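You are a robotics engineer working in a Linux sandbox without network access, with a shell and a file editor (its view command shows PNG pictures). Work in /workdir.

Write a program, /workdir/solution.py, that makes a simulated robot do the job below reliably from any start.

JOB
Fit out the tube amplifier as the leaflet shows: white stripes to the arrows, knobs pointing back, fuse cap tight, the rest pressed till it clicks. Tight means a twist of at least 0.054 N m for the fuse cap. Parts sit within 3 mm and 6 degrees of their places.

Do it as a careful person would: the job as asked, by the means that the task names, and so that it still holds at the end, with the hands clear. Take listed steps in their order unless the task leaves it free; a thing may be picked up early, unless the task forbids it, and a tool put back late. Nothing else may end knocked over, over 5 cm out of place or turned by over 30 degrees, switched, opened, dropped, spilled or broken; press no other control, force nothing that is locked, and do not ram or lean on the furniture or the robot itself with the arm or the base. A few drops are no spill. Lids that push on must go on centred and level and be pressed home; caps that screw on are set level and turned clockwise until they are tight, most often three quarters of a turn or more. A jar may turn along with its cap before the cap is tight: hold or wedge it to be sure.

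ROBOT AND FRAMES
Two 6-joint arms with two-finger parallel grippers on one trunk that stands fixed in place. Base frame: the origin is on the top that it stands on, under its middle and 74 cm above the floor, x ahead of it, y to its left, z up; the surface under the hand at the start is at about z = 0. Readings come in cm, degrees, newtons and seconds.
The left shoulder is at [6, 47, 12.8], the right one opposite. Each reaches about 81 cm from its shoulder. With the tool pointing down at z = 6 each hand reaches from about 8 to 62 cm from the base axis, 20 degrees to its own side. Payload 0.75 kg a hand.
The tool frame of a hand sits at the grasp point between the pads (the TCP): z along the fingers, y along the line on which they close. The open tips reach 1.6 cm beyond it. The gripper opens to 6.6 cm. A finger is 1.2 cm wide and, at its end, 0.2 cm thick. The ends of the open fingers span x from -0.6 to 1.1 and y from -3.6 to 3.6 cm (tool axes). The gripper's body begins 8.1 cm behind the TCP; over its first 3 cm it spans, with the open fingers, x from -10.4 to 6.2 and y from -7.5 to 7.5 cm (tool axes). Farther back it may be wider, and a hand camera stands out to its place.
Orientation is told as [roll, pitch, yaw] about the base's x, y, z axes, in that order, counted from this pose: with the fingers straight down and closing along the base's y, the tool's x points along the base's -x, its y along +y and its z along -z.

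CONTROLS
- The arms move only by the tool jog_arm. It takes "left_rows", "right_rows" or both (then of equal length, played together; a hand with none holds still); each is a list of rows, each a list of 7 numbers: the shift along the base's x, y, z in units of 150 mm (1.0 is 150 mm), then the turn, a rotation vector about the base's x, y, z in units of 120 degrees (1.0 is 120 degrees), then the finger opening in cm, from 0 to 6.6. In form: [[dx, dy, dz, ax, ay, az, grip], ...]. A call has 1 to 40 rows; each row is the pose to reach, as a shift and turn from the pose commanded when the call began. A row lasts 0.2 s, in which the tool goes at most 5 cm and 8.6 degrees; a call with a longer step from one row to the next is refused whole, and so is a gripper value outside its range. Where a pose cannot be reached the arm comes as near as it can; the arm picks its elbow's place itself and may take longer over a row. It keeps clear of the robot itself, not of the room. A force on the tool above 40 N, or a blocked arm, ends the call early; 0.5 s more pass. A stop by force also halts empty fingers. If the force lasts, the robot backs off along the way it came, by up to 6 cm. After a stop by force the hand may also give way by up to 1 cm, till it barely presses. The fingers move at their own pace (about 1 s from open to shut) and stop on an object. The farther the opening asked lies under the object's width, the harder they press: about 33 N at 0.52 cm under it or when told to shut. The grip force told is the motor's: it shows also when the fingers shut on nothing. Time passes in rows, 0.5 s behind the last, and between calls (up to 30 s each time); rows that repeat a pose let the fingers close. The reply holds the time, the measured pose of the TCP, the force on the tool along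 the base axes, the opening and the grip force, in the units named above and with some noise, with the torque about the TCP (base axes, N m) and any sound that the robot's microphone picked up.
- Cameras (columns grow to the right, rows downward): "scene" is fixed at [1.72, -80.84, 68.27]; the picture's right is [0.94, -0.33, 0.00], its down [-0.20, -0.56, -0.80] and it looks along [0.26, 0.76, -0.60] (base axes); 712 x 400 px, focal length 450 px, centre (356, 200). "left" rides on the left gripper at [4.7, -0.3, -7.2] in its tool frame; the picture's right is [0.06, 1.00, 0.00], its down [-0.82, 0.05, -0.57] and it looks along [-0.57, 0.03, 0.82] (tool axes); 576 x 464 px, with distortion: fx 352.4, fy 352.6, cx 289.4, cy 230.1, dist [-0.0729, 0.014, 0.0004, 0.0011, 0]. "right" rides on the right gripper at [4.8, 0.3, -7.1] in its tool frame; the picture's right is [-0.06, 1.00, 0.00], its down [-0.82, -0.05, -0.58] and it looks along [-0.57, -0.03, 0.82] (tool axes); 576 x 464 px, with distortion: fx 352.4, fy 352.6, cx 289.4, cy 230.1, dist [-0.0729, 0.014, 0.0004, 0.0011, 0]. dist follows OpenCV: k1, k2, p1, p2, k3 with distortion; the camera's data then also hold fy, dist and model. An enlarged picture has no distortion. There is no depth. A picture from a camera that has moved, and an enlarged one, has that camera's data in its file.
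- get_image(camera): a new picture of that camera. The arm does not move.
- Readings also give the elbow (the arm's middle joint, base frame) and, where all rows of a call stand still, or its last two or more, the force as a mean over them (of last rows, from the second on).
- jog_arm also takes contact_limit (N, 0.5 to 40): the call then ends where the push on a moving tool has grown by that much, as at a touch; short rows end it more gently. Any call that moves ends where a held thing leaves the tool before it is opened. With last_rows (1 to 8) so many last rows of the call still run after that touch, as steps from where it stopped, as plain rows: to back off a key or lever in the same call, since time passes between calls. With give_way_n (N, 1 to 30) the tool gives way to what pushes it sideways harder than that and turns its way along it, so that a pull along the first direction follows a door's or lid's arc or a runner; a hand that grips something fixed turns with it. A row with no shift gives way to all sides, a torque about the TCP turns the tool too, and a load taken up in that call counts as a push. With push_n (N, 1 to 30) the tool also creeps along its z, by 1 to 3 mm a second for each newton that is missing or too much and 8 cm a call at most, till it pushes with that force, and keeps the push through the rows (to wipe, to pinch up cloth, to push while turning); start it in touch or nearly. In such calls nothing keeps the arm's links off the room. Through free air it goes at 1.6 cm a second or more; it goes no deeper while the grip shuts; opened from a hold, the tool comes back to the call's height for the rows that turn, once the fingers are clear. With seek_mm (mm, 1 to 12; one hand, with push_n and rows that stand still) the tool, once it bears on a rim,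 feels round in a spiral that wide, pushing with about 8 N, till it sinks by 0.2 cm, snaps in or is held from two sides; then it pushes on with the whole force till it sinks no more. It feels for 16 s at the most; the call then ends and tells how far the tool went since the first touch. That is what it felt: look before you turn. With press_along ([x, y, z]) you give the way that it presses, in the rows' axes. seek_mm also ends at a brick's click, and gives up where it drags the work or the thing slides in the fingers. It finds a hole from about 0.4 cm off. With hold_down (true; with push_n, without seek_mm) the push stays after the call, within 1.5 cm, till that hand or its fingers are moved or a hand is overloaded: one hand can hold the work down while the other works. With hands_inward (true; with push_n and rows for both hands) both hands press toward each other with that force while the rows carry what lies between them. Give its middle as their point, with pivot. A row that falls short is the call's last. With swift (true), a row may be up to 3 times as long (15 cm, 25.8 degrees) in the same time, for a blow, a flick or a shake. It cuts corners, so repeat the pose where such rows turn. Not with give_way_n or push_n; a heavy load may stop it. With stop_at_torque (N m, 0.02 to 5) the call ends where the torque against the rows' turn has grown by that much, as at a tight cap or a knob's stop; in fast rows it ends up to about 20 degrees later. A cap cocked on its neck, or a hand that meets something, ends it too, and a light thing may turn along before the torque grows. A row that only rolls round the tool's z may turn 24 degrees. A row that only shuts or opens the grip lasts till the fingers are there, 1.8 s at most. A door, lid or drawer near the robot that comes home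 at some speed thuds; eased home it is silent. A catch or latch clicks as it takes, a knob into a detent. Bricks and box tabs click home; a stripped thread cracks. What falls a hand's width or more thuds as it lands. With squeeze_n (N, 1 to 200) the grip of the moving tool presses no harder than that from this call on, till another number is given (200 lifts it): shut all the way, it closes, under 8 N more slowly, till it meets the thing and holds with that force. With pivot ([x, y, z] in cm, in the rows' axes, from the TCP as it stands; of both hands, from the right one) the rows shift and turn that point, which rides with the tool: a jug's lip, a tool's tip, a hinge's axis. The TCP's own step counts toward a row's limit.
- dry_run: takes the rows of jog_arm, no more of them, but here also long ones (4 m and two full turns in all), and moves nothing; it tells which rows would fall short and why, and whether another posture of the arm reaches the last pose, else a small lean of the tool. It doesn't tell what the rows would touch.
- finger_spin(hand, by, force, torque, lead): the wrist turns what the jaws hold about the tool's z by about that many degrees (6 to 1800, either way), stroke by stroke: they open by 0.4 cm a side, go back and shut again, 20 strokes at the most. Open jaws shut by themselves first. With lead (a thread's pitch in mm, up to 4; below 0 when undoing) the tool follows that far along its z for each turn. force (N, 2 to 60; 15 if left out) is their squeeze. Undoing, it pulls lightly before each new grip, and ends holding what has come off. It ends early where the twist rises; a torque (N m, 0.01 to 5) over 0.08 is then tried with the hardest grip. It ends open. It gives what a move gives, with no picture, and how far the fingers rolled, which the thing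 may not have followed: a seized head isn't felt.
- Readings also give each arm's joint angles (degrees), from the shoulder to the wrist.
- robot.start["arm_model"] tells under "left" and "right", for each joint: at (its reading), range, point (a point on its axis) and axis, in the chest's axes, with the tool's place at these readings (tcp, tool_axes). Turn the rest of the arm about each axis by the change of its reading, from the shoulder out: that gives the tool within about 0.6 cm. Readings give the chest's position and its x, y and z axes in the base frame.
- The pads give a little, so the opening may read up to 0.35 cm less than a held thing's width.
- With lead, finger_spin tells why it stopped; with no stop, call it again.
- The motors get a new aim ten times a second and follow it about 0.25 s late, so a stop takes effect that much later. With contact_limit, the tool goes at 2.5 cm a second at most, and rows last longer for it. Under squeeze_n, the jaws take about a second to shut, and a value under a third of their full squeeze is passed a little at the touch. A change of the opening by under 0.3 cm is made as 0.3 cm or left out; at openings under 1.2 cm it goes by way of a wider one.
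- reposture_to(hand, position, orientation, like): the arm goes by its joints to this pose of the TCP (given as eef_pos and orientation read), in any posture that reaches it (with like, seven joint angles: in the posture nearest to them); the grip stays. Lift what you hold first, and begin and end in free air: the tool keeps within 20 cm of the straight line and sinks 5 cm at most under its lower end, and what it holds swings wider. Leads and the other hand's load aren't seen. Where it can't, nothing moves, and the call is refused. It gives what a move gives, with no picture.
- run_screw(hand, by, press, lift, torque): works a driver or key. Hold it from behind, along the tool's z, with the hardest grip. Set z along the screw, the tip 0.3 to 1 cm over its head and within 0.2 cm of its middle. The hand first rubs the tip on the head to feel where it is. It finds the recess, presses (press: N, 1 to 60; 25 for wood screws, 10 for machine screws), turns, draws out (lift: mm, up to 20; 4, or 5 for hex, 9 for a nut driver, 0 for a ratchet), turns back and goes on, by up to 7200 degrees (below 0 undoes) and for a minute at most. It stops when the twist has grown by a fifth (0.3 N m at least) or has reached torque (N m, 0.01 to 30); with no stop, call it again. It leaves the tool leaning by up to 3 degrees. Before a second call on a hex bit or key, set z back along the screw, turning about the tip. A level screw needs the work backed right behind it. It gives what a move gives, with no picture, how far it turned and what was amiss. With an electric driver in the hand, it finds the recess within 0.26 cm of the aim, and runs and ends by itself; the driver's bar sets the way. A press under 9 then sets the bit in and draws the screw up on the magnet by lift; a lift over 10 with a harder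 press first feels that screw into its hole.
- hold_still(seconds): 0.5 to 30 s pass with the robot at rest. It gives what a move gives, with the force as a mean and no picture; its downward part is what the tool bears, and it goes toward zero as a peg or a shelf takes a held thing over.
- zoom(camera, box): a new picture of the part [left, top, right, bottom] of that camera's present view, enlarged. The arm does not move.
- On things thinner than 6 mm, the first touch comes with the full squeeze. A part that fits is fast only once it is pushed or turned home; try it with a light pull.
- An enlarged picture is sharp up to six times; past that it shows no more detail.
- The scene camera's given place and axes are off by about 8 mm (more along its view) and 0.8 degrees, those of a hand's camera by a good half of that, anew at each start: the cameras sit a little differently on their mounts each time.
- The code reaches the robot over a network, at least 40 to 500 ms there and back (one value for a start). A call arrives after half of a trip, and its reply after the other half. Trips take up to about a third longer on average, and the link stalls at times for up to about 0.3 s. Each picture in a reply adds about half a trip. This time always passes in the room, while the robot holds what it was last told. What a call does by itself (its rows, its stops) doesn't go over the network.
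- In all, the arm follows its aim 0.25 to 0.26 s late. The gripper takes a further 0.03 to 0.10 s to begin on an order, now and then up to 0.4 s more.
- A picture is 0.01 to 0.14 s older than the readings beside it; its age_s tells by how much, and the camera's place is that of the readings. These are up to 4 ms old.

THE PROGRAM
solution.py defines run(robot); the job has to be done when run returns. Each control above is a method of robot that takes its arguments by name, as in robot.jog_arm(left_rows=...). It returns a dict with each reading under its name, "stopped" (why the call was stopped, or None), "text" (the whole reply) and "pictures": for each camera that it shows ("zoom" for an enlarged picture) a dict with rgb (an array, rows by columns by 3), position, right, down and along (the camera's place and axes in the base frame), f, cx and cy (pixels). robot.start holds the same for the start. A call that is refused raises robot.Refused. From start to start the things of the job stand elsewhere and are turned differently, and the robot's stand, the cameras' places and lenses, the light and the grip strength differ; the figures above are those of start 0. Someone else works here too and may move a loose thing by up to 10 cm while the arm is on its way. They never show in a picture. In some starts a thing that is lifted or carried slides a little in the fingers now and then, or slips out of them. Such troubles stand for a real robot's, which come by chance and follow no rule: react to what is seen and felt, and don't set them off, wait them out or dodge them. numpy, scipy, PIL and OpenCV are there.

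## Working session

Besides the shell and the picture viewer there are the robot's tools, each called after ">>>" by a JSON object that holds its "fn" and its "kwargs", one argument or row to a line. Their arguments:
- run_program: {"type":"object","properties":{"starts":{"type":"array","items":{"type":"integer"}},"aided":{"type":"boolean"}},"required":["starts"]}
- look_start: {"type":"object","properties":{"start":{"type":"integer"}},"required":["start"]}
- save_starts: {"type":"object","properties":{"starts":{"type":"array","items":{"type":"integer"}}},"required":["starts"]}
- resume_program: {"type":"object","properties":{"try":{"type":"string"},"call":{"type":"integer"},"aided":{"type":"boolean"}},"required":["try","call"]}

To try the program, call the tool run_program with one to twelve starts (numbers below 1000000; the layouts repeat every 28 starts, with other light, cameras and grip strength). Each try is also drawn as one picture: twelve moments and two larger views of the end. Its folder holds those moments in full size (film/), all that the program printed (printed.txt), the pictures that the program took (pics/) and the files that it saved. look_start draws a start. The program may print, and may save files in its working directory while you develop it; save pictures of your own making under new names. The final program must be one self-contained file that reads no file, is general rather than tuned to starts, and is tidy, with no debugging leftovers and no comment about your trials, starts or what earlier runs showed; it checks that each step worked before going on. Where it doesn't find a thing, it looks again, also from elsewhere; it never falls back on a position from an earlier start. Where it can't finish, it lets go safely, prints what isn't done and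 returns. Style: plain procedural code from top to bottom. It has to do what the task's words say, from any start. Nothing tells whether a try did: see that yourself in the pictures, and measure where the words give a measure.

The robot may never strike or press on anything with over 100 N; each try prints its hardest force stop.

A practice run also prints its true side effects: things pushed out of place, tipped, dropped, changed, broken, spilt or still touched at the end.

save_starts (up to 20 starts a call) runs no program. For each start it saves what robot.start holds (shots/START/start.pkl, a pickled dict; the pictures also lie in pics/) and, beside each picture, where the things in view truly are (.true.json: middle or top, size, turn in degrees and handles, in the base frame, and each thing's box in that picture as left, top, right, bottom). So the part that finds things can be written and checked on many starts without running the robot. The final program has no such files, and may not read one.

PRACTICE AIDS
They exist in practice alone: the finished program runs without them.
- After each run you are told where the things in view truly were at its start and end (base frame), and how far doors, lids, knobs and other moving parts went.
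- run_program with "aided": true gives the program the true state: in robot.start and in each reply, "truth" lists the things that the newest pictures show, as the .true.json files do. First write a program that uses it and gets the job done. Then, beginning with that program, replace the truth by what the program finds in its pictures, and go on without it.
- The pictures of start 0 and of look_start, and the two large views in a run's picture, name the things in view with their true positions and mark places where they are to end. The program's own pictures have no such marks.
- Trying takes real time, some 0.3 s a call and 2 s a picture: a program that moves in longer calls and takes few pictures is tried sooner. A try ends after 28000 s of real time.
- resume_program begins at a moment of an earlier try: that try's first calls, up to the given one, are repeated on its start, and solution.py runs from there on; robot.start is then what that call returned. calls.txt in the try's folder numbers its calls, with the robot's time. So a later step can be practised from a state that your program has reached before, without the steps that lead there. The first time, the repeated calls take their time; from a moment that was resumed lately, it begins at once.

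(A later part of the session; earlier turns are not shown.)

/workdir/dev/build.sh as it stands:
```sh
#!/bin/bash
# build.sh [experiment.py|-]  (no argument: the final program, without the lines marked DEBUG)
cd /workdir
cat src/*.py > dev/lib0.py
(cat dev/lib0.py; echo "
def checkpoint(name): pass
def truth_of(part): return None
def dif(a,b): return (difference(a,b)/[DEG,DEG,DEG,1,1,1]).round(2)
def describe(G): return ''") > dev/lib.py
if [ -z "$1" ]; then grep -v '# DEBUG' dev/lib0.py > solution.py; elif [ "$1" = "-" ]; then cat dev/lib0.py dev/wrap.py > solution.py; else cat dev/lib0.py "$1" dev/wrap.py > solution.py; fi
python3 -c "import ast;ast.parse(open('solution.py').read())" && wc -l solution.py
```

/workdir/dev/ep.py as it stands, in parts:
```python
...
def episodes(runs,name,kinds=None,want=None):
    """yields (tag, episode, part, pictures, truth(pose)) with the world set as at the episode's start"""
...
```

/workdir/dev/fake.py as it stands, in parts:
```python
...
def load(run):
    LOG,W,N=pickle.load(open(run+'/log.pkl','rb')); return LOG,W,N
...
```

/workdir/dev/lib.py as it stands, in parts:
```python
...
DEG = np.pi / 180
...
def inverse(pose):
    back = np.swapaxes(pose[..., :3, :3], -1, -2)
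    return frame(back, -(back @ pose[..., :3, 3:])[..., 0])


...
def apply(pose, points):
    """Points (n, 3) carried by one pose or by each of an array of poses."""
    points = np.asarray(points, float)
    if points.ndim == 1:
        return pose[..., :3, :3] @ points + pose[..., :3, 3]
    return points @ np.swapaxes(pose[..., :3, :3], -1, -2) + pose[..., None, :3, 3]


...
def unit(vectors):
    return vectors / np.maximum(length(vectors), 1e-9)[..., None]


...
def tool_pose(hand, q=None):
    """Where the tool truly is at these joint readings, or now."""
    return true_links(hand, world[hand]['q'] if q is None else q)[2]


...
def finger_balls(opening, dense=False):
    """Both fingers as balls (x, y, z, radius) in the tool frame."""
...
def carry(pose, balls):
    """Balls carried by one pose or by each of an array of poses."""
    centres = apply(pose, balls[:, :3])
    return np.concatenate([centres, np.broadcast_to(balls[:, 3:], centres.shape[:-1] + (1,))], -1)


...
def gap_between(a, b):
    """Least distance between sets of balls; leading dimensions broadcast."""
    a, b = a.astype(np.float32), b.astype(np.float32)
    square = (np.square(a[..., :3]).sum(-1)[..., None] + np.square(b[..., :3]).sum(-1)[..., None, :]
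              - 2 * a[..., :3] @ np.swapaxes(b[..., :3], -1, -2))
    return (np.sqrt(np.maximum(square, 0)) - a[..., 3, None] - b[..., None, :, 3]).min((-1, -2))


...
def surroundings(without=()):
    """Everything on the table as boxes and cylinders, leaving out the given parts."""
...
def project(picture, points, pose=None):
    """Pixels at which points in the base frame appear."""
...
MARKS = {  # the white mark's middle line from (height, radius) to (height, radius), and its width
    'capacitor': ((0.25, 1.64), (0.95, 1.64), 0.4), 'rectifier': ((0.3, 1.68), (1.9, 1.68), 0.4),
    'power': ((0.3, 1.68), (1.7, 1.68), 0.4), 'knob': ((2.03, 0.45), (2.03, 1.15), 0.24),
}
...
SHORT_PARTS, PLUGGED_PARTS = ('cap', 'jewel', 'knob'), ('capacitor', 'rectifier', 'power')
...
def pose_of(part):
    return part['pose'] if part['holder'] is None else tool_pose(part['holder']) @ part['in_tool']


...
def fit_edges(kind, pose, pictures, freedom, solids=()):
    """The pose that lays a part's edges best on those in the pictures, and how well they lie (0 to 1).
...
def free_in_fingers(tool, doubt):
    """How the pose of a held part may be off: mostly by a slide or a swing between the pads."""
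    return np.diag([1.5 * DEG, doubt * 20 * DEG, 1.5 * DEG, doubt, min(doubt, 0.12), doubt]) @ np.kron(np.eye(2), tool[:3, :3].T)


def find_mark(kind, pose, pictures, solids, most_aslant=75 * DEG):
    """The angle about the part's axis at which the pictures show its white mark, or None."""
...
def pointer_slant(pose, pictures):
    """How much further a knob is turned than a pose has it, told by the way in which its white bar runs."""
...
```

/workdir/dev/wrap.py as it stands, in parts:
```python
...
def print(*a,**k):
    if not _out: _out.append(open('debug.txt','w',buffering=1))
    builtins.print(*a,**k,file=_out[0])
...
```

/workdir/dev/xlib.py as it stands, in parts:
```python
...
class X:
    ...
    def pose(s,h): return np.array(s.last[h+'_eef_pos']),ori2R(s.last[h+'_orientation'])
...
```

```bash
cd /workdir; cat src/02_space.py | sed -n 1,140p; cat dev/ep.py | head -30
```

```text
# ---------------------------------------------------------------- room to move

OPEN = 6.6
FINGER_TIP = 1.6
RAIL_BALLS = [(side * (1.4 - 0.11 * abs(y)) - 0.15, y, -8.7, 1.5) for side in (-1, 1) for y in np.linspace(-6.3, 6.3, 7)]
BODY_BALLS = np.array(RAIL_BALLS + [(x, y, -8.05, 0.8) for x in (-1.25, 0.95) for y in (-6.85, 6.85)] + [
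    (5, 0, -8.4, 1.3), (3, 0, -9.2, 1.3), (-8.8, -0.8, -11.3, 2.9), (-8.8, 0.8, -11.3, 2.9), (-5, 0, -12.5, 2),
    (0, 0, -12.5, 3.3), (0, 0, -16.5, 3)], float)
UPPER_BALLS = np.array([(0, 0, z, 4) for z in (5, 11, 17, 23, 29)], float)
FORE_BALLS = np.array([(0, 0, z, radius) for z, radius in ((30, 4.2), (26, 4), (22, 3.7), (17, 3.7), (12, 4), (6, 5), (0, 5.5))])
ARM_BALL_COUNT = len(FORE_BALLS) + len(UPPER_BALLS)
TABLE_LEFT = 59  # a wall may stand right behind this edge


def finger_balls(opening, dense=False):
    """Both fingers as balls (x, y, z, radius) in the tool frame."""
    height = np.array([0.15, 0.55, 1.1, 1.8, 2.7, 3.9, 5.3, 6.8, 8.4])
    radius = np.array([0.15, 0.22, 0.32, 0.45, 0.6, 0.78, 0.95, 0.95, 0.9])
    if dense:
        height, radius = (np.interp(np.arange(0, 8.1, 0.25), np.arange(9), values) for values in (height, radius))
    across = np.minimum(0.65 + 0.3 * height, 2.75) - radius
    rails = np.linspace(-1, 1, 5 if dense else 3)
    return np.vstack([np.c_[0.1 + rail * across, side * (opening / 2 + 0.08 * height + radius), FINGER_TIP - height, radius]
                      [:4 if rail == 0 and not dense else None] for side in (-1, 1) for rail in rails])


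def gripper_balls(opening):
    return np.vstack([finger_balls(opening), BODY_BALLS])


def carry(pose, balls):
    """Balls carried by one pose or by each of an array of poses."""
    centres = apply(pose, balls[:, :3])
    return np.concatenate([centres, np.broadcast_to(balls[:, 3:], centres.shape[:-1] + (1,))], -1)


def arm_balls(hand, q=None, opening=None, load=None):
    """An arm as balls in the base frame: its load, its gripper, its forearm and its upper arm."""
    upper, fore, tool = true_links(hand, world[hand]['q'] if q is None else q)
    front = gripper_balls(world[hand]['width'] if opening is None else opening)
    front = front if load is None else np.vstack([load, front])
    return np.concatenate([carry(tool, front), carry(fore, FORE_BALLS), carry(upper, UPPER_BALLS)], -2)


def box(pose, half):
    return {'pose': pose, 'into': inverse(pose), 'half': np.array(half, float), 'round': False}


def cylinder(pose, radius, low, high):
    return dict(box(pose @ shift(0, 0, (low + high) / 2), (radius, radius, (high - low) / 2)), round=True)


def distance_to(solid, points):
    """Signed distance of points from a box or cylinder."""
    local = np.abs(points @ solid['into'][:3, :3].T + solid['into'][:3, 3])
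    if solid['round']:
        local[..., X] = np.hypot(local[..., X], local[..., Y])
        local[..., Y] = -1e3
    local -= solid['half']
    x, y, z = local[..., X], local[..., Y], local[..., Z]
    outside = np.sqrt(np.maximum(x, 0) ** 2 + np.maximum(y, 0) ** 2 + np.maximum(z, 0) ** 2)
    return outside + np.minimum(np.maximum(np.maximum(x, y), z), 0)


def gap_to_solids(balls, solids, enough=4.0):
    """Least distance of each set of balls from the solids; more than `enough` is not told apart."""
    gap = np.full(balls.shape[:-1], enough)
    centres, radius = balls[..., :3].reshape(-1, 3), balls[..., 3].ravel()
    lowest = centres[:, Z] - radius - enough
    for solid in solids:
        extent = np.abs(solid['pose'][:3, :3]) @ solid['half']
        near = np.flatnonzero(lowest < solid['pose'][Z, 3] + extent[Z])
        for axis in (X, Y):
            near = near[np.abs(centres[near, axis] - solid['pose'][axis, 3]) < extent[axis] + radius[near] + enough]
        gap.flat[near] = np.minimum(gap.flat[near], distance_to(solid, centres[near]) - radius[near])
    return gap.min(-1)


def gap_at(points, solids):
    return gap_to_solids(np.concatenate([points, 0 * points[..., :1]], -1)[..., None, :], solids)


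def gap_between(a, b):
    """Least distance between sets of balls; leading dimensions broadcast."""
    a, b = a.astype(np.float32), b.astype(np.float32)
    square = (np.square(a[..., :3]).sum(-1)[..., None] + np.square(b[..., :3]).sum(-1)[..., None, :]
              - 2 * a[..., :3] @ np.swapaxes(b[..., :3], -1, -2))
    return (np.sqrt(np.maximum(square, 0)) - a[..., 3, None] - b[..., None, :, 3]).min((-1, -2))


def gap_between_arms(a, b):
    """Least distance between two arms, less the extra berth that the robot gives its forearms."""
    a, b = a.copy(), b.copy()
    a[..., -ARM_BALL_COUNT:, 3] += 0.8
    b[..., -ARM_BALL_COUNT:, 3] += 0.8
    return gap_between(a, b)


def robot_stand():
    """The arms' pedestals and the post between them."""
    solids = [cylinder(np.eye(4), 5.2, 0, 5.5), cylinder(np.eye(4), 4.2, 0, 13), cylinder(shift(-12, 0, 0), 9, 54, 76),
              cylinder(shift(0.5, 0, 11) @ turn(Y, -21 * DEG), 3.5, 0, 55)]
    for x, y, _ in SHOULDER.values():
        solids += [cylinder(shift(x, y, 0), 11, 0, 1), cylinder(shift(x, y, 0), 6.5, 0, 17), box(shift(x - 12, y, 2.5), (9, 6, 2.5))]
    return solids


def surroundings(without=()):
    """Everything on the table as boxes and cylinders, leaving out the given parts."""
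    solids = robot_stand() + world['fixtures'] + (chassis_solids(world['chassis']) if world['calibrated'] else [])
    for part in world['parts']:
        if part['holder'] is None and not any(part is other for other in without):
            solids += part_solids(part['kind'], part['pose'])
    return solids


def load_of(hand):
    """The held part as balls in the tool frame, if there is one."""
    for part in world['parts']:
        if part['holder'] == hand:
            return carry(part['in_tool'], part_balls(part['kind']))
    return None


def clearance(hand, q, solids, opening=None, load=None, other=True):
    """Least distance of an arm from the solids, the table, itself and the other arm, for each row of q."""
    opening = world[hand]['width'] if opening is None else opening
    gaps, barred = [], cylinder(shift(*SHOULDER[hand][:2], 0), 11.9, -5, 10.3)  # the robot keeps its hand out of this
    for some in np.array_split(q.reshape(-1, 6), q.size // 1200 + 1):
        balls = arm_balls(hand, some, opening, load)
        front, _, behind = np.split(balls, [-2 - ARM_BALL_COUNT, 2 - ARM_BALL_COUNT], axis=1)  # the wrist lies between
        walls = np.minimum(np.minimum(world['back'] - balls[..., X], TABLE_LEFT - balls[..., Y]), balls[..., Z]) - balls[..., 3]
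        found = [walls.min(-1), gap_to_solids(balls[:, :-len(UPPER_BALLS)], solids), gap_between(front, behind) - 1,
                 gap_to_solids(carry(links(hand, some)[2], gripper_balls(opening)), [barred])]
        if other:
            found.append(gap_between_arms(balls, arm_balls(OTHER[hand], load=load_of(OTHER[hand]))))
        gaps.append(np.min(found, 0))
    return np.concatenate(gaps).reshape(q.shape[:-1])


from data import *
import glob,copy
TRUE={'capacitor':'filter','rectifier':'brown','power':'black','preamp':'small','shield':'tube shield','cap':'fuse cap','jewel':'pilot','knob':'pointer','fuse':'glass fuse'}
def episodes(runs,name,kinds=None,want=None):
    """yields (tag, episode, part, pictures, truth(pose)) with the world set as at the episode's start"""
    for run in sorted(f for p in runs.split() for f in glob.glob('/workdir/runs/'+p)):
        if not glob.glob(run+'/episodes.pkl'): continue
        r=Replay(run); ch=[t for e in r.LOG if isinstance(e[2],dict) for t in e[2].get('truth') or [] if 'chassis' in t['name']]
        for e in pickle.load(open(run+'/episodes.pkl','rb')):
            if e['name']!=name: continue
            W=copy.deepcopy(e['state'][0]); part=W['parts'][e['index'][0]] if e['index'] else None
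            for p in W['parts']: p['job']=p['job'] and (p['job'][0],tuple(p['job'][1]),p['job'][2])
            if kinds and part['kind'] not in kinds or want and not want(e): continue
            world.clear(); world['back']=62; world['not_there']=[]; world.update(W); world.update(robot=r,marks=deck_marks(draw_deck()),passes={},grasps={})
            for h in HANDS: world[h]['lens']['rgb']=np.zeros((464,576,3),np.uint8)
            P=[dict(p,rgb=cv2.imread(r.F[p['call']])[:,:,::-1].copy()) for p in e['pictures']]
            def truth(kind,pose):
                if not ch: return None
                M=world['chassis']@shift(-.1,.3,0)@inverse(shift(*ch[0]['centre'][:2],0)@turn(Z,ch[0]['yaw']*DEG)); mid=apply(pose,middle_of(kind))
                c=[t for x in r.LOG[e['call']+1:e['end']+1] if isinstance(x[2],dict) for t in x[2].get('truth') or [] if t['name'].startswith(TRUE[kind])]
                if not c: return None
                t=min(c,key=lambda t:length(apply(M,t['centre'])-mid)); ax=(M@turn(Z,t['yaw']*DEG)@turn(Y,t['tilt']*DEG))[:3,2]
                return (apply(M,t['centre'])-mid).round(2),t['tilt'],round(angle_between(ax,pose[:3,2])/DEG)
            yield run.split('/')[-1].replace('_start','/')+':'+str(e['call']),e,part,P,truth
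```

```bash
cd /workdir; cat src/13_seating.py src/14_job.py
```

```text
# ---------------------------------------------------------------- seating

STANDS = {'capacitor': 0.75, 'rectifier': 0.75, 'power': 0.75, 'preamp': 0.4, 'shield': 0.45, 'jewel': 0.5,
          'knob': 0.85}  # how high over its seat a part can be let go without toppling
SECOND_RIM = {'shield': 0.8, 'cap': 1.15}  # how high over its seat a part meets a narrower mouth than the first
THREAD_START, THREAD_PITCH = 0.45, 0.14  # of the fuse holder, over the cap's seat
CAP_WIDTH, CAP_GRIP = 2.26, 3.4  # the TCP is this high over the cap's foot while it is turned
TIGHT_TWIST = 0.15  # N m: twice what the job asks, on top of the wrist's own friction


def over(part, seat, height, aside=(0, 0)):
    """The tool pose that holds a part over its seat."""
    return shift(*aside, height) @ seat @ inverse(part['in_tool'])


def lower_end(part):
    return np.array([0, 0, outline(part['kind'])[0][0]])


def from_seat(part, seat):
    """How far the lower end of a part is from where it is to be."""
    return apply(pose_of(part), lower_end(part)) - apply(seat, lower_end(part))


def press(hand, home, point, most, until=-0.8):
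    """Push a point of the tool straight down towards where a pose puts it; once it bears, it may slide sideways.

    It stops at a click, at the force `most` or at the height `until`, and leaves the push on.
    """
    arm = world[hand]
    trace = []  # DEBUG
    for _ in range(45):
        now = apply(tool_pose(hand), point)
        off, push = now - apply(home, point), arm['force'][Z]
        trace.append(f'{off[Z]:.2f}:{push:.0f}' + ('' if length(off[:2]) < 0.1 else f'({length(off[:2]):.2f})'))  # DEBUG
        if world['clicked'] or push > most or off[Z] < until:
            break
        step, more = np.clip((off[Z] - until) / 4, 0.25, 0.8), 0.0
        if push > 4:
            home, step, more = shift(*off[:2], 0) @ home, 0.06, 2.5
        strain = arm['strain'] + strain_for(hand, now, np.array([0, 0, -more]))
        if jog(hand, [joints_for(hand, shift(0, 0, off[Z] - step) @ home)[0]] * REST_ROWS, strain)['cut_short']:
            break
    print('  ', ' '.join(trace), 'CLICK' * world['clicked'])  # DEBUG


def ease_off(hand):
    jog(hand, [world[hand]['q']] * 2 * REST_ROWS)


def find_way_in(part, seat, entry):
    """Dab a held part down at the likeliest spots not yet tried; tells whether it sinks in instead of landing on a rim."""
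    hand, end = part['holder'], apply(part['in_tool'], lower_end(part))
    spots = np.c_[(*grid(np.arange(-0.4, 0.41, 0.04), np.arange(-0.4, 0.41, 0.04)),)]
    caught = np.exp(-(length(spots[:, None] - spots) / 0.12) ** 2)
    belief = (1 + (length(spots) / 0.13) ** 2) ** -2
    for miss in world['misses']:
        belief *= 1 - 0.5 * np.exp(-(length(spots - miss) / 0.12) ** 2)
    press(hand, over(part, seat, 0), end, 7, entry + 1.8)
    for _ in range(3 if from_seat(part, seat)[Z] < entry + 2 else 0):
        aside = spots[(caught @ belief).argmax()]
        settle(hand, over(part, seat, entry + 0.25, aside), end)
        press(hand, over(part, seat, 0, aside), end, 7, entry - 0.4)
        off = from_seat(part, seat)
        print('     dab', aside, off)  # DEBUG
        if off[Z] < entry - 0.25:
            return True
        ease_off(hand)
        if from_seat(part, seat)[Z] < entry - 0.25:
            return True
        world['misses'].append(off[:2])
        belief *= 1 - 0.85 * np.exp(-(length(spots - off[:2]) / 0.12) ** 2)
        glide(hand, over(part, seat, entry + 0.25, off[:2]))
    return False


def enter(part, job):
    """Bring a part over its seat and into the seat's mouth, measuring it anew after a few misses; gives the seat."""
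    mouths = [heights[job[0]] for heights in (ENTRY, SECOND_RIM) if job[0] in heights]
    for _ in range(4):
        seat = bring_over(part, job)
        checkpoint(f'hover{JOBS.index(job)}')  # DEBUG
        if all(find_way_in(part, seat, entry) for entry in mouths):
            return seat
        glide(part['holder'], over(part, seat, mouths[0] + HOVER, from_seat(part, seat)[:2]), stride=0.8)
        follow_chassis()
    raise Setback(f'the {job[0]} does not find its way in')


def push_in(part, seat, most, until=-0.8):
    """Go on down with a part that has found its way in."""
    home = over(part, seat, 0, from_seat(part, seat)[:2])
    press(part['holder'], home, apply(part['in_tool'], lower_end(part)), most, until)
    ease_off(part['holder'])


def press_on_top(part):
    """Press a part that stands loose in its seat home with the fingertips."""
    kind = part['kind']
    opening = {'shield': 1.7, 'jewel': 0}.get(kind, 0.8)
    heights, radii = outline(kind)
    top = apply(part['pose'], (0, 0, heights[radii >= opening / 2].max()))
    tilt, azimuth = grid(np.arange(-45, 46, 15) * DEG, TURNS)
    corner = np.c_[0.1 - 0.55 * np.sign(tilt), 0 * tilt, np.full(len(tilt), FINGER_TIP)]
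    tools = shift(*top) @ turn(Z, azimuth) @ turn(Y, np.pi + tilt) @ shift(*-corner.T)
    rises = [np.array([0, 0, rise]) for rise in (-0.5, 3.0)]
    solids = surroundings(without=[other for other in world['parts'] if other['job'] and other['job'][1] == part['job'][1]])
    costs = np.array([reach_costs(hand, tools, 0 * tilt + opening, solids, rises) + 4 * tilt ** 2 for hand in HANDS])
    side, best = np.unravel_index(costs.argmin(), costs.shape)
    if costs[side, best] >= HOPELESS:
        raise Setback(f'there is no way to press on the {kind}')
    hand = HANDS[side]
    world['tried'].append(tools[best])
    print('  top', hand, round(tilt[best] / DEG), costs[side, best].round(1))  # DEBUG
    rest(OTHER[hand])
    reach_for(hand, shift(0, 0, 3) @ tools[best])
    set_fingers(hand, opening)
    ease_to(hand, shift(0, 0, 0.7) @ tools[best])
    press(hand, tools[best], corner[best], 37, -1.3)
    ease_off(hand)
    glide(hand, shift(0, 0, 3) @ tools[best])


def press_home(part, seat):
    """Push a held part in till it clicks, or at least till it stands by itself."""
    kind = part['kind']
    push_in(part, seat, 29)
    if not world['clicked']:
        slid = max(0.15 - from_seat(part, seat)[Z], 0)  # it cannot be below its seat: the fingers have slid down it
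        part['in_tool'] = part['in_tool'] @ shift(0, 0, slid)
        measure_held(part)
        off = from_seat(part, seat)
        print('  no click at', off)  # DEBUG
        if off[Z] > STANDS[kind] or length(off[:2]) > 0.4 or pose_of(part)[Z, Z] < 0.95:
            raise Setback(f'the {kind} stops {length(off):.1f} cm from its seat')


def lower_in(part, seat):
    """Lower the fuse into its holder, or the cap onto the holder's neck."""
    until, highest = (0.15, 0.8) if part['kind'] == 'fuse' else (THREAD_START - 0.1, THREAD_START + 0.3)
    push_in(part, seat, 5.5, until)
    if from_seat(part, seat)[Z] > highest:
        raise Setback(f"the {part['kind']} sticks on its way in")


def take_hold(part):
    """Shut the fingers of the better placed hand on a part that sits in its seat; gives the hand."""
    kind, solids = part['kind'], surroundings(without=[part])
    grasps, widths, misfit = grasps_of(kind)
    costs = np.array([fit_costs(hand, kind, part['pose'] @ grasps, widths, solids) + misfit for hand in HANDS])
    side, best = np.unravel_index(costs.argmin(), costs.shape)
    if costs[side, best] >= HOPELESS:
        raise Setback(f'there is no way to get hold of the {kind}')
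    rest(OTHER[HANDS[side]])
    close_on(HANDS[side], part, grasps[best], widths[best])
    return HANDS[side]


def straighten(part, seat):
    """Lean a part back upright within the play of its socket."""
    error = nudge(np.r_[np.cross(part['pose'][:3, Z], seat[:3, Z]), 0, 0, 0])
    hand, pivot = take_hold(part), shift(*seat[:3, 3])
    part.update(holder=None, pose=seat)
    glide(hand, pivot @ error @ inverse(pivot) @ tool_pose(hand))
    ease_off(hand)
    let_go(hand, 3)


def pull_off(part):
    """Draw a part straight up out of its seat again."""
    hand, seat = take_hold(part), part['pose']
    glide(hand, shift(0, 0, 4) @ tool_pose(hand), stride=0.3)
    ease_off(hand)
    print('  pulled', from_seat(part, seat), world[hand]['force'], world['clicked'])  # DEBUG
    if world['clicked']:
        part['holder'] = None
        let_go(hand, 3)
    else:
        part['job'] = None


def free_stroke(hand, part, seat):
    """Joint positions, 8 degrees of the wrist apart, for the longest turn that a hand can give the cap."""
    q = joints_for(hand, seat @ shift(0, 0, CAP_GRIP) @ FINGERS_DOWN @ world[hand]['fingers'])[0]
    q = np.c_[np.tile(q[:5], (41, 1)), np.arange(-160, 161, 8) * DEG]
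    free = (joint_margin(q) > 2 * DEG) & (clearance(hand, q, surroundings([part]), CAP_WIDTH + SPARE, other=False) > 0.3)
    runs = np.split(np.arange(len(q)), np.flatnonzero(np.diff(free)) + 1)
    return q[max((run[free[run]] for run in runs), key=len)[:17]]


def twist(hand, steps, turned):
    """Grip the cap and turn it clockwise step by step, giving way sideways; gives the turns made and whether it got stiff."""
    if abs(set_fingers(hand, 0, squeeze_n=15 if turned < 4.5 else 22) - CAP_WIDTH) > 0.5:
        raise Setback('the cap is not between the fingers')
    start, push = tool_pose(hand)[:3, 3], np.array([0, 0, -3.0 if turned < 0.5 else 0])  # to catch the thread
    trace = []  # DEBUG
    for step in range(1, steps + 1):
        path = joints_for(hand, shift(*0.03 * push) @ tool_pose(hand) @ turn(Z, np.array([1, 2, 3, 3, 3]) / 3 * 16 * DEG))[0]
        reply = jog(hand, list(path), strain_for(hand, start, push))
        stiff = -np.dot(reply[hand + '_ft_torque'], tool_pose(hand)[:3, Z]) > TIGHT_TWIST
        trace.append((-np.dot(reply[hand + '_ft_torque'], tool_pose(hand)[:3, Z]), length(tool_pose(hand)[:2, 3] - start[:2]), length(world[hand]['force'])))  # DEBUG
        if stiff or length(tool_pose(hand)[:2, 3] - start[:2]) > 0.5 or reply['cut_short']:
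            break
    print('  twist', np.array(trace)[:, 0], np.array(trace).max(0)[1:], end=' ')  # DEBUG
    set_fingers(hand, CAP_WIDTH + SPARE, squeeze_n=200)
    return step * 16 / 360, stiff


def tighten(part, seat):
    """Turn the cap down, stroke by stroke, until two strokes running meet a twist well over that of free turning."""
    strokes = {hand: free_stroke(hand, part, seat) for hand in HANDS}
    hand = max(HANDS, key=lambda hand: np.minimum(strokes[hand][:, 2] - 25 * DEG, 35 * DEG).sum())  # a stretched arm is clumsy
    stroke = strokes[hand]
    if len(stroke) < 3:
        raise Setback('there is no room to turn the cap')
    start, rise = tool_pose(hand, stroke[0]), np.clip(from_seat(part, seat)[Z], 0, THREAD_START)
    rest(OTHER[hand])
    set_fingers(hand, CAP_WIDTH + SPARE)
    reach_for(hand, shift(0, 0, 3) @ start)
    stiff_strokes, turned = 0, 0
    while stiff_strokes < 2 and turned < 7:
        grip = shift(0, 0, max(rise - THREAD_PITCH * turned, 0)) @ start
        ease_to(hand, shift(0, 0, 1.8) @ grip)
        ease_to(hand, grip)
        turns, stiff = twist(hand, (len(stroke) - 1) // 2, turned)
        print(truth_of(dict(part, pose=seat)))  # DEBUG
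        glide(hand, shift(0, 0, 2) @ tool_pose(hand), stride=0.8)
        stiff_strokes, turned = (stiff_strokes + 1) * stiff, turned + turns
    if stiff_strokes < 2:
        raise Setback('the cap does not get tight')
    part['pose'] = seat


# ---------------------------------------------------------------- the job

ATTEMPTS = 6


def choose_part(kind):
    """Of the loose parts of a kind, the one that is held or else the easiest to take."""
    loose = [part for part in loose_parts() if part['kind'] == kind]
    if not loose:
        raise Setback(f'no loose {kind} is to be seen')
    return min(loose, key=lambda part: -1 if part['holder'] else best_pick(kind, part['pose'], surroundings([part]))[0])


def clear_the_way(job):
    """Move aside any loose part that could no longer be taken once the job's part stands in its seat."""
    for part in loose_parts():
        kind, solids = part['kind'], surroundings([part])
        later = solids + part_solids(job[0], seat_of(job))
        if best_pick(kind, part['pose'], later)[0] >= HOPELESS > best_pick(kind, part['pose'], solids)[0]:
            print('  clearing', kind)  # DEBUG
            measure_resting(part)
            pick_up(part)
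            set_down(part)


def put_in(job):
    """Fetch a part for a job and leave it in its seat."""
    for part in held_parts():
        if part['kind'] != job[0]:
            set_down(part)
    if not held_parts():
        clear_the_way(job)
    part = choose_part(job[0])
    seat = enter(part, job)
    (press_home if job[0] in STANDS else lower_in)(part, seat)
    hand = part['holder']
    part.update(holder=None, pose=seat if world['clicked'] or job[0] == 'fuse' else pose_of(part), job=job)
    let_go(hand, 3)
    return part


def find_in_seat(part):
    """How high over its seat a part stands; one that has not stayed there has to be looked for anew."""
    if not measure_standing(part):
        forget(part)
        raise Setback(f"the {part['kind']} is not to be seen in its seat")
    return from_seat(part, seat_of(part['job']))[Z]


def make_fast(part):
    """Get a part that stands in its seat all the way home, and make sure of it."""
    kind = part['kind']
    if kind == 'cap':
        tighten(part, seat_of(part['job']))
        follow_chassis()
    if kind not in STANDS and find_in_seat(part) > 0.3:
        raise Setback(f'the {kind} stands too high')
    for _ in range(3 if kind in STANDS else 0):
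        if not world['clicked']:
            find_in_seat(part)
            press_on_top(part)
    if kind in STANDS and not world['clicked']:
        raise Setback(f'the {kind} does not click')
    part['pose'] = seat = seat_of(part['job'])
    if kind == 'knob' and all(measure_standing(part) and angle_between(part['pose'][:3, X], seat[:3, X]) > 5.5 * DEG for _ in range(2)):
        pull_off(part)
        raise Setback('the knob does not point back')


def check_upright(part, setbacks):
    """Make sure that the later work has not brushed a plugged-in part askew."""
    if setbacks:
        come_free()
    if measure_standing(part) and part['pose'][Z, Z] < np.cos(3.5 * DEG):
        straighten(part, seat_of(part['job']))
        raise Setback('it stood askew')


def do_job(job):
    make_fast(next((part for part in world['parts'] if part['job'] == job), None) or put_in(job))


def come_free():
    """Take the push off both hands and draw them away from whatever they were working on."""
    for hand in HANDS:
        ease_off(hand)
        holding = load_of(hand) is not None
        if not holding and world[hand]['grip'] == 0:
            set_fingers(hand, world[hand]['width'] + SPARE, squeeze_n=200)
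        moves = shift(0, 0, np.array([7, 4, 2])) @ tool_pose(hand) if holding else tool_pose(hand) @ shift(0, 0, np.array([-4, -2]))
        q, ok = joints_for(hand, moves)
        gaps = clearance(hand, np.vstack([world[hand]['q'], q]), surroundings(), load=load_of(hand))
        if gaps[0] < 1.5 and (ok & (gaps[1:] > gaps[0])).any():
            glide(hand, moves[np.argmax(np.where(ok, gaps[1:], -9))], stride=0.8)


def recover(job, setbacks):
    """Try on with a part that is still held, or set it down to begin afresh; else take stock of the table."""
    come_free()
    follow_chassis()
    if held_parts():
        if setbacks % 2 == 0:
            set_down(held_parts()[0])
    elif all(part['job'] != job for part in world['parts']):
        survey(photograph_table(scatter=6))


def get_ready(setbacks):
    if setbacks:
        come_free()
    overview = photograph_table(scatter=6 if setbacks else 0)
    if not world['calibrated']:
        calibrate_on_chassis(overview)
    survey(overview)


def persist(name, step):
    """Take a step, again after each setback; tells whether it has worked."""
    for setbacks in range(ATTEMPTS):
        print('==', name, setbacks)  # DEBUG
        try:
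            step(setbacks)
            return True
        except (Setback, world['robot'].Refused) as setback:
            print(f'{name}: {setback}')
    return False


def finish(setbacks):
    come_free()
    for part in held_parts():
        set_down(part)
    for hand in HANDS:
        rest(hand)


def run(robot):
    begin(robot)
    left_to_do = list(JOBS)

    def next_job(setbacks):
        if setbacks:
            recover(left_to_do[0], setbacks)
        do_job(left_to_do[0])

    if persist('getting ready', get_ready):
        checkpoint('job0')  # DEBUG
        while left_to_do and persist(left_to_do[0][0], next_job):
            left_to_do.pop(0)
            world.update(clicked=False, tried=[], misses=[])
            checkpoint(f'job{len(JOBS) - len(left_to_do)}')  # DEBUG
    for part in [] if left_to_do else [part for part in world['parts'] if part['kind'] in PLUGGED_PARTS]:
        if not persist(part['kind'], lambda setbacks: check_upright(part, setbacks)):
            left_to_do.append(part['job'])
    persist('letting go', finish)
    print('Not done: ' + ', '.join(kind for kind, _, _ in left_to_do) if left_to_do else 'All parts are fitted.')
```

```bash
cd /workdir/dev; ./build.sh - >/dev/null; cat > t88.py <<'E'
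from data import *
import glob,re
rows=[]
for run in sorted(glob.glob('/workdir/runs/04[3-6]_*')):
    if not glob.glob(run+'/episodes.pkl'): continue
    E=[e for e in pickle.load(open(run+'/episodes.pkl','rb')) if e['name']=='measure_held' and not e['error']]
    L=[l for l in open(run+'/debug.txt') if l.startswith('  held')]
    if len(L)!=len(E): print('mismatch',run,len(L),len(E)); continue
    for e,l in zip(E,L):
        p=e['after'][e['index'][0]]; k=p['kind']
        if k not in PLUGGED_PARTS: continue
        seen=l.split()[2]!='None'
        (lo,r),(hi,_),w=MARKS[k]
        g=[gap_between(carry(inverse(p['in_tool']),finger_balls(p['width'],dense=True)),np.array([[r+o,0,(lo+hi)/2,0]])) for o in(0,.6,1.2)]
        rows.append((seen,*g,run[-12:],e['call'],k))
S=np.array([r[:4] for r in rows],float)
for j in (1,2,3):
    print('probe',j)
    for a,b in zip([-9,0,.2,.4,.6,.8,1,1.3,1.6,2.2],[0,.2,.4,.6,.8,1,1.3,1.6,2.2,99]):
        m=(S[:,j]>=a)&(S[:,j]<b); print(f'  {a}..{b}: {int(S[m,0].sum())}/{m.sum()}',end='')
    print()
E
OMP_NUM_THREADS=1 python3 t88.py
```

```text
probe 1
  -9..0: 0/18  0..0.2: 0/9  0.2..0.4: 1/12  0.4..0.6: 7/16  0.6..0.8: 3/3  0.8..1: 1/1  1..1.3: 3/10  1.3..1.6: 3/5  1.6..2.2: 1/8  2.2..99: 112/152
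probe 2
  -9..0: 0/13  0..0.2: 0/23  0.2..0.4: 2/12  0.4..0.6: 4/5  0.6..0.8: 5/5  0.8..1: 1/1  1..1.3: 3/5  1.3..1.6: 2/8  1.6..2.2: 2/9  2.2..99: 112/153
probe 3
  -9..0: 0/13  0..0.2: 0/2  0.2..0.4: 0/1  0.4..0.6: 0/9  0.6..0.8: 3/19  0.8..1: 5/11  1..1.3: 7/7  1.3..1.6: 0/2  1.6..2.2: 3/11  2.2..99: 113/159
```

```bash
cd /workdir/runs; sed -n '/^== knob 0/,$p' 046_start174/debug.txt | cut -c1-170 | head -70; grep -h "stands" 046_start179/debug.txt | tail -6
```

```text
== knob 0
knob: the knob is no longer where it was seen
== knob 1
  chassis [13, 13, 11, 12] [ 0.    0.   -0.01  0.01 -0.01  0.  ]
  rest fit 0.85 [0.11 0.05 0.01] t0 y139
  pick right h1.4/t30/a240 1.2 1.6
  relook 0.85 [-0.04 -0.05 -0.01]
  hover right 0.8 [  79.   36.   64.  -11.   52. -152.]
  held 0.81 1.0 [-1.37 -0.11 -0.71 -0.05 -0.03 -0.05] [0.15 0.07 0.11] t1 y-89
checkpoint hover11 call 1329
   2.79:-1(0.22) 
   1.52:1 1.19:1 0.86:3 0.55:0 
     dab [-0. -0.] [-0.02  0.05  0.55]
  [1341 jog_arm] None heard: snap
   0.55:0 0.09:3 0.09:6 0.05:10 0.05:11 0.04:17 -0.05:17 CLICK
  stands 0.83 [-0.52 -1.09  1.2   0.04  0.03  0.05] [ 0.08  0.06 -0.05] t0 y-90
checkpoint job12 call 1352
== knob 0
  rest fit 0.85 [ 0.1   0.02 -0.  ] t0 y-32
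  pick right h1.4/t0/a285 1.2 1.1
  relook 0.85 [ 0.04 -0.05  0.02]
  hover right 0.5 [ 74.  43.  47.   1.  90. 153.]
  held 0.79 -2.9 [-1.32  0.32 -0.03 -0.04  0.06  0.03] [0.08 0.02 0.06] t0 y-89
checkpoint hover12 call 1389
   2.54:0(0.26) 
   1.39:-0 1.19:0(0.18) 1.06:-0 0.90:1 0.74:1 
     dab [-0. -0.] [-0.01 -0.01  0.74]
  [1401 jog_arm] None heard: snap
   0.74:1 0.34:2 0.11:9 0.13:7 0.11:12 0.09:16 0.02:18 CLICK
  stands 0.83 [-0.26 -0.47  4.5   0.02  0.04  0.08] [ 0.08  0.06 -0.08] t0 y-86
checkpoint job13 call 1411
== capacitor 0
  stands 0.84 [-0.21  2.42  2.61  0.02  0.01  0.07] [ 0.16  0.08 -0.07] t2 y-87
== rectifier 0
  stands 0.75 [0.17 0.2  0.55 0.05 0.04 0.01] [ 0.03  0.08 -0.01] t0 y-90
== power 0
  stands 0.71 [-0.4   0.03 -1.88  0.02  0.01  0.02] [ 0.07  0.06 -0.07] t0 y-91
== power 0
  stands 0.73 [ 0.42  0.18  1.07  0.02  0.08 -0.03] [ 0.06  0.05 -0.02] t0 y-90
== letting go 0
All parts are fitted.
calls 1441 cpu 125
  stands 0.87 [ 0.69  0.87  3.03  0.02 -0.05  0.11] [-0.13 -0.05 -0.11] t0 y92
  stands 0.85 [ 0.57  0.79  0.99  0.04 -0.09  0.14] [-0.12 -0.02 -0.14] t0 y90
  stands 0.82 [ 0.09 -2.14  0.   -0.03 -0.05 -0.07] [ 0.01 -0.03  0.07] t3 y88
  stands 0.75 [-0.19 -0.01  0.    0.02 -0.04 -0.06] [ 0.   -0.08  0.06] t0 y91
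  stands 0.71 [ 0.43  0.24 -0.52 -0.    0.03  0.08] [-0.12 -0.11 -0.13] t0 y90
  stands 0.75 [-0.37 -0.29  0.81  0.02  0.   -0.04] [ 0.01 -0.13 -0.01] t0 y91
```

```bash
cd /workdir/runs; sed -n '/^== power 0/,/^== preamp/p' 046_start177/debug.txt | cut -c1-170 | head -60; echo; sed -n '/^== jewel 0/,/^== knob/p' 046_start166/debug.txt | cut -c1-170 | head -30
```

```text
== power 0
  rest fit 0.69 [0.07 0.02 0.02] t91 y103
  pick left h0.9/t75/a90 1.2 4.0
  relook 0.75 [ 0.05 -0.02  0.04]
  held 0.67 None [ 0.55 -0.32  0.54  0.   -0.01 -0.02] [ 0.17  0.12 -0.05] t39 y80
  pass right h6.2/t0/a180 2.9 [23. -6. 17.]
  relook 0.72 [ 0.04  0.03 -0.01]
  hover right 0.1 [77. 30. 57.  2. 90. 80.]
  held 0.72 -3.5 [0.35 0.36 0.38 0.03 0.   0.22] [0.09 0.12 0.04] t0 y-95
checkpoint hover2 call 285
   2.91:-1(0.36) 
   1.36:0 0.89:-0 0.33:1 
     dab [-0. -0.] [-0.06 -0.07  0.33]
  [296 jog_arm] None heard: snap
   0.33:1 0.07:5 0.07:4 0.06:6 -0.03:4 CLICK
checkpoint job3 call 299
== power 0
power: the power is no longer where it was seen
== power 1
  chassis [14, 9, 15, 12] [0.   0.   0.03 0.   0.   0.  ]
  rest fit 0.67 [ 0.16  0.08 -0.02] t91 y-11
  pick left h1.1/t135/a180 1.2 3.7
  relook 0.7 [-0.03  0.01 -0.01]
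  [385 jog_arm] stopped in row 4 (left hand): the held thing left the tool; the commanded pose is now the measured one 
power: the power slipped out of the fingers
== power 2
  chassis [11, 5, 16, 12] [ 0.    0.    0.02 -0.   -0.    0.  ]
  rest fit 0.7 [ 0.07  0.07 -0.02] t91 y-12
  pick left h1.1/t120/a0 1.2 3.6
  relook 0.68 [-0.03 -0.03 -0.04]
  held 0.72 None [ 0.13 -0.09  0.21  0.   -0.04 -0.02] [0.01 0.12 0.06] t90 y30
  pass right h6.2/t0/a255 2.9 [28.  3. 19.]
  relook 0.76 [-0.02 -0.02 -0.  ]
  hover right 0.2 [75. 16. 79.  2. 82.  3.]
  held 0.71 None [-2.5   0.87  0.18 -0.1  -0.35 -0.06] [ 0.1   0.08 -0.02] t2 y-44
  held 0.68 46.0 [ 0.07 -0.29  0.13 -0.01  0.01  0.05] [0.1  0.08 0.03] t37 y-139
  hover right 0.9 [76. 15. 81.  0. 80. 50.]
  held 0.75 -0.4 [-0.16 -0.02  0.26  0.02 -0.03 -0.05] [0.16 0.15 0.02] t0 y-89
checkpoint hover3 call 523
   2.83:-1(0.24) 
   1.41:-0 1.04:-0 0.81:0 
     dab [-0. -0.] [-0.03  0.03  0.81]
  [535 jog_arm] None heard: snap
   0.81:0 0.44:1 0.08:4 0.07:7 0.07:9 0.05:14 -0.04:16 CLICK
checkpoint job4 call 538
== preamp 0
== power 0
  stands 0.7 [0.07 0.21 0.42 0.02 0.05 0.03] [ 0.06  0.05 -0.08] t0 y-91
== power 0
  stands 0.75 [-0.1  -0.09  0.54  0.03  0.01 -0.02] [ 0.08  0.08 -0.03] t0 y-90
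== letting go 0
All parts are fitted.
calls 1404 cpu 165

== jewel 0
  rest fit 0.89 [ 0.1   0.02 -0.04] t0 y-150
  pick right h1.0/t0/a330 1.2 1.5
  relook 0.15 [ 0.05 -0.14  0.01]
jewel: the jewel is not where it was
== jewel 1
  chassis [13, 12, 8, 5] [ 0.    0.    0.03 -0.    0.01  0.  ]
  rest fit 0.88 [ 0.02  0.03 -0.04] t0 y-144
  pick right h1.0/t0/a75 1.2 1.5
  relook 0.9 [-0.03  0.03  0.  ]
  hover right 0.7 [ 77.   5. 110.   0.  66.  48.]
  held 0.86 None [-0.11  0.27  0.03  0.02  0.01  0.  ] [ 0.03  0.06 -0.02] t0 y-179
checkpoint hover10 call 1077
   2.01:0(0.29) 
   1.01:0 0.82:2 0.61:2 0.48:2 0.23:2 
     dab [-0. -0.] [ 0.03 -0.    0.23]
  [1090 jog_arm] None heard: snap
   0.23:2 0.11:6 0.10:14 0.09:14 0.09:15 0.09:17 0.08:22 -0.01:23 CLICK
checkpoint job11 call 1093
== knob 0
```

```bash
cd /workdir/dev; cat > t89.py <<'E'
from data import *
import glob,re
for run in sorted(glob.glob('/workdir/runs/04[2-6]_*')):
    if not glob.glob(run+'/episodes.pkl'): continue
    LOG=pickle.load(open(run+'/log.pkl','rb'))[0]
    ch=[t for e in LOG if isinstance(e[2],dict) for t in e[2].get('truth') or [] if 'chassis' in t['name']]
    if not ch: continue
    yaw=ch[-1]['yaw']
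    seq=[(i,t['tilt'],round((t['yaw']-yaw+180)%360-180)) for i,e in enumerate(LOG) if isinstance(e[2],dict) for t in e[2].get('truth') or [] if t['name'].startswith('filter') and 9.3<t['centre'][2]<9.75]
    out=[s for k,s in enumerate(seq) if k==0 or s[1:]!=seq[k-1][1:]]
    L=open(run+'/debug.txt').read().split('\n'); kn=[]; cur=None;last=None
    for l in L:
        if l.startswith('== '): cur=l.split()[1]
        if cur=='knob' and l.startswith('  held'): last=l
        if cur=='knob' and l.startswith('  stands') and last and ' y' in last and ' y' in l:
            w=lambda s:round((float(s.split(' y')[-1])-yaw+180)%360-180)
            d=float(re.findall(r'\[(.*?)\]',l)[0].split()[2])
            kn.append(f"prior{w(last):+d} corr{last.split()[2]} end{w(l):+d} saw{d:+.1f}"); last=None
    print(run[-12:],out[:4],out[-1:],'|',' ; '.join(kn))
E
OMP_NUM_THREADS=1 python3 t89.py | cut -c1-220
```

```text
042_start101 [(151, 1, -2), (863, 0, -2)] [(863, 0, -2)] | prior+0 corr-0.0 end+0 saw-1.0 ; prior+0 corr-0.3 end+0 saw+0.5
042_start102 [(157, 1, -2), (158, 0, -2)] [(158, 0, -2)] | prior+2 corr0.8 end+0 saw+0.8 ; prior+0 corr-0.7 end+1 saw+1.0
042_start104 [(213, 0, 2)] [(213, 0, 2)] | prior+0 corr-0.7 end+1 saw+1.7 ; prior-1 corr-0.4 end-1 saw+0.7
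042_start105 [(147, 0, 0)] [(147, 0, 0)] | prior+1 corr-0.4 end+0 saw+1.3 ; prior+0 corr-0.0 end+0 saw+0.1
042_start107 [(149, 1, 0)] [(149, 1, 0)] | 
042_start108 [(151, 0, 0)] [(151, 0, 0)] | prior+0 corr1.4 end-1 saw-0.5 ; prior+1 corr0.7 end+0 saw+0.6
042_start110 [(146, 0, -1), (147, 1, -1), (148, 0, -1)] [(148, 0, -1)] | prior+0 corr-0.6 end+0 saw+0.7 ; prior+0 corr0.1 end+0 saw-0.4
042_start111 [(147, 1, -2), (148, 1, -1), (216, 0, -1), (734, 1, -1)] [(891, 0, -1)] | prior+0 corr0.7 end+0 saw+0.5 ; prior-1 corr-1.6 end+0 saw+0.1
042_start121 [(158, 0, 0), (181, 1, 1), (182, 2, 1), (183, 3, 1)] [(1587, 5, 2)] | prior+0 corr4.1 end-8 saw-8.0 ; prior-2 corr-4.7 end+0 saw-1.0
043_start108 [(153, 1, 0), (223, 0, 0), (359, 1, 0), (878, 0, 0)] [(878, 0, 0)] | prior+0 corr-0.9 end+1 saw+1.3 ; prior+3 corr1.5 end+1 saw+1.2
043_start110 [(200, 1, -3), (995, 0, -3), (1049, 0, 1)] [(1049, 0, 1)] | 
044_start102 [(624, 2, -2), (626, 1, -2), (639, 3, -3), (641, 2, -2)] [(761, 0, -3)] | prior+11 corr-0.1 end+11 saw-1.3 ; prior-14 corr0.6 end-15 saw-0.7
044_start107 [(628, 0, 0), (643, 1, -1), (644, 3, -1), (646, 1, 0)] [(768, 0, 0)] | prior+11 corr0.6 end+10 saw+0.6 ; prior-15 corr0.5 end-14 saw+1.7
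044_start110 [(641, 0, -1), (657, 4, -1), (659, 2, 1), (679, 1, 1)] [(702, 1, 0)] | prior+11 corr0.8 end+9 saw-0.5 ; prior-14 corr0.7 end-15 saw-0.1
044_start121 [] [] | 
045_start140 [(153, 0, -2), (154, 0, -1)] [(154, 0, -1)] | prior+0 corr-0.7 end+1 saw+2.3 ; prior-1 corr-2.5 end+1 saw+2.3
045_start142 [(146, 0, -1)] [(146, 0, -1)] | prior+1 corr1.4 end-1 saw-0.8 ; prior-1 corr-1.4 end+0 saw+0.3
045_start143 [(165, 0, -1)] [(165, 0, -1)] | prior+1 corr-0.2 end+0 saw+0.2 ; prior+1 corr0.7 end+0 saw+0.1
045_start144 [(147, 0, -1)] [(147, 0, -1)] | prior+1 corr-1.7 end+2 saw+2.1 ; prior+5 corr3.0 end+2 saw+2.5
045_start146 [] [] | 
045_start148 [(153, 1, -1), (935, 0, -1)] [(935, 0, -1)] | prior+0 corr1.2 end-1 saw-0.9 ; prior+0 corr0.9 end+0 saw-0.4
045_start151 [(205, 0, 1)] [(205, 0, 1)] | prior+0 corr-0.4 end+1 saw+3.1 ; prior+1 corr0.4 end+0 saw+0.9
045_start152 [(156, 0, -1)] [(156, 0, -1)] | prior+0 corr-0.3 end+0 saw+0.6 ; prior+1 corrNone end+2 saw+1.8
045_start156 [(149, 2, -2)] [(149, 2, -2)] | prior+1 corr0.6 end+0 saw+0.8 ; prior+0 corr0.4 end+1 saw+0.6
046_start159 [(182, 5, -2), (184, 6, -2), (186, 5, -2), (195, 1, 0)] [(446, 0, 0)] | prior+0 corr-0.4 end+0 saw+2.0 ; prior-1 corr-0.5 end+0 saw+0.1
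046_start160 [(157, 0, 3), (158, 1, 2), (319, 0, 2), (660, 1, 2)] [(884, 0, 2)] | prior+0 corr0.0 end+0 saw+1.6 ; prior-2 corr-1.4 end+0 saw+1.0
046_start162 [(131, 0, -1)] [(131, 0, -1)] | prior+0 corr1.5 end-1 saw-0.8 ; prior+0 corr-0.2 end+0 saw-0.3
046_start163 [(144, 0, 0)] [(144, 0, 0)] | prior+0 corr0.5 end+0 saw+1.1 ; prior+1 corr0.4 end+0 saw+0.4
046_start164 [(180, 2, 0), (248, 1, 0), (256, 0, 0), (846, 1, 0)] [(846, 1, 0)] | prior+0 corr0.7 end+0 saw+0.0 ; prior+1 corr1.1 end+0 saw+0.1
046_start166 [(155, 0, -2)] [(155, 0, -2)] | prior+0 corr1.8 end-2 saw-3.3 ; prior+0 corr-0.9 end+0 saw+0.6
046_start174 [(209, 4, 2), (211, 1, 3), (323, 0, 3), (593, 1, 3)] [(1089, 2, 3)] | prior+1 corr1.0 end+0 saw+1.2 ; prior+1 corr-2.9 end+4 saw+4.5
046_start177 [(160, 0, -1)] [(160, 0, -1)] | prior+0 corr-1.4 end+1 saw+1.5 ; prior+0 corr-0.3 end+1 saw-0.7
046_start179 [(127, 3, -2), (129, 1, -3), (758, 2, -3), (920, 3, -3)] [(920, 3, -3)] | prior+0 corr-0.3 end+1 saw+3.0 ; prior+2 corr2.4 end-1 saw+1.0
```

```bash
cd /workdir/dev; cat > t90.py <<'E'
from ep import *
import sys
ims=[]
for tag,e,part,P,truth in episodes(sys.argv[1],'measure_held',['knob']):
    a=e['after'][e['index'][0]]; holder=part['holder']
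    tool=tool_pose(holder)
    for p in P: p['pose']=tool@inverse(tool_pose(holder,p['stance'][holder][0]))@p['pose']
    prior=pose_of(part); pose=fit_edges('knob',prior,P,free_in_fingers(tool,.25),surroundings())[0]
    out=[]
    for p in P:
        m=find_mark('knob',pose,[p],surroundings(),60*DEG)
        own=fit_edges('knob', pose, [p], np.diag([0.5 * DEG] * 3 + [0.05] * 3), surroundings())[0]
        out.append(f"{p['hand'][0]} {m and round(m/DEG,1)} sl{pointer_slant(pose,[p])/DEG:.1f} own{pointer_slant(own,[p])/DEG:.1f} f{unit(p['pose'][:3,3]-pose[:3,3])@pose[:3,2]:.2f}")
        im=p['rgb'].copy()
        for q in project(p,apply(pose,[(r,s,2.03) for r in (.3,.95) for s in(-.3,.3)])): cv2.circle(im,tuple(int(v) for v in q),2,(0,255,0),-1)
        ims.append(cv2.resize(im,(400,400*im.shape[0]//im.shape[1])))
    m=find_mark('knob',pose,P,surroundings(),60*DEG)
    print(tag,out,m and round(m/DEG,1))
H=max(i.shape[0] for i in ims); ims=[np.pad(i,((0,H-i.shape[0]),(0,0),(0,0))) for i in ims[-6:]]
cv2.imwrite('/workdir/view/a.png',np.vstack([np.hstack(ims[:3]),np.hstack(ims[3:6])])[:,:,::-1])
E
rm -f ../view/a.png; OMP_NUM_THREADS=1 python3 t90.py "046_start174"
```

```text
046/174:1323 ['l 0.2 sl0.2 own0.2 f0.78', 'l None sl-0.1 own0.1 f0.39', 'r 0.0 sl0.0 own-0.1 f1.00'] 0.1
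046/174:1378 ['l None sl0.0 own0.0 f0.69', 'l None sl-0.4 own-0.6 f0.41', 'r -2.6 sl-1.5 own-2.0 f0.91'] -3.0
```

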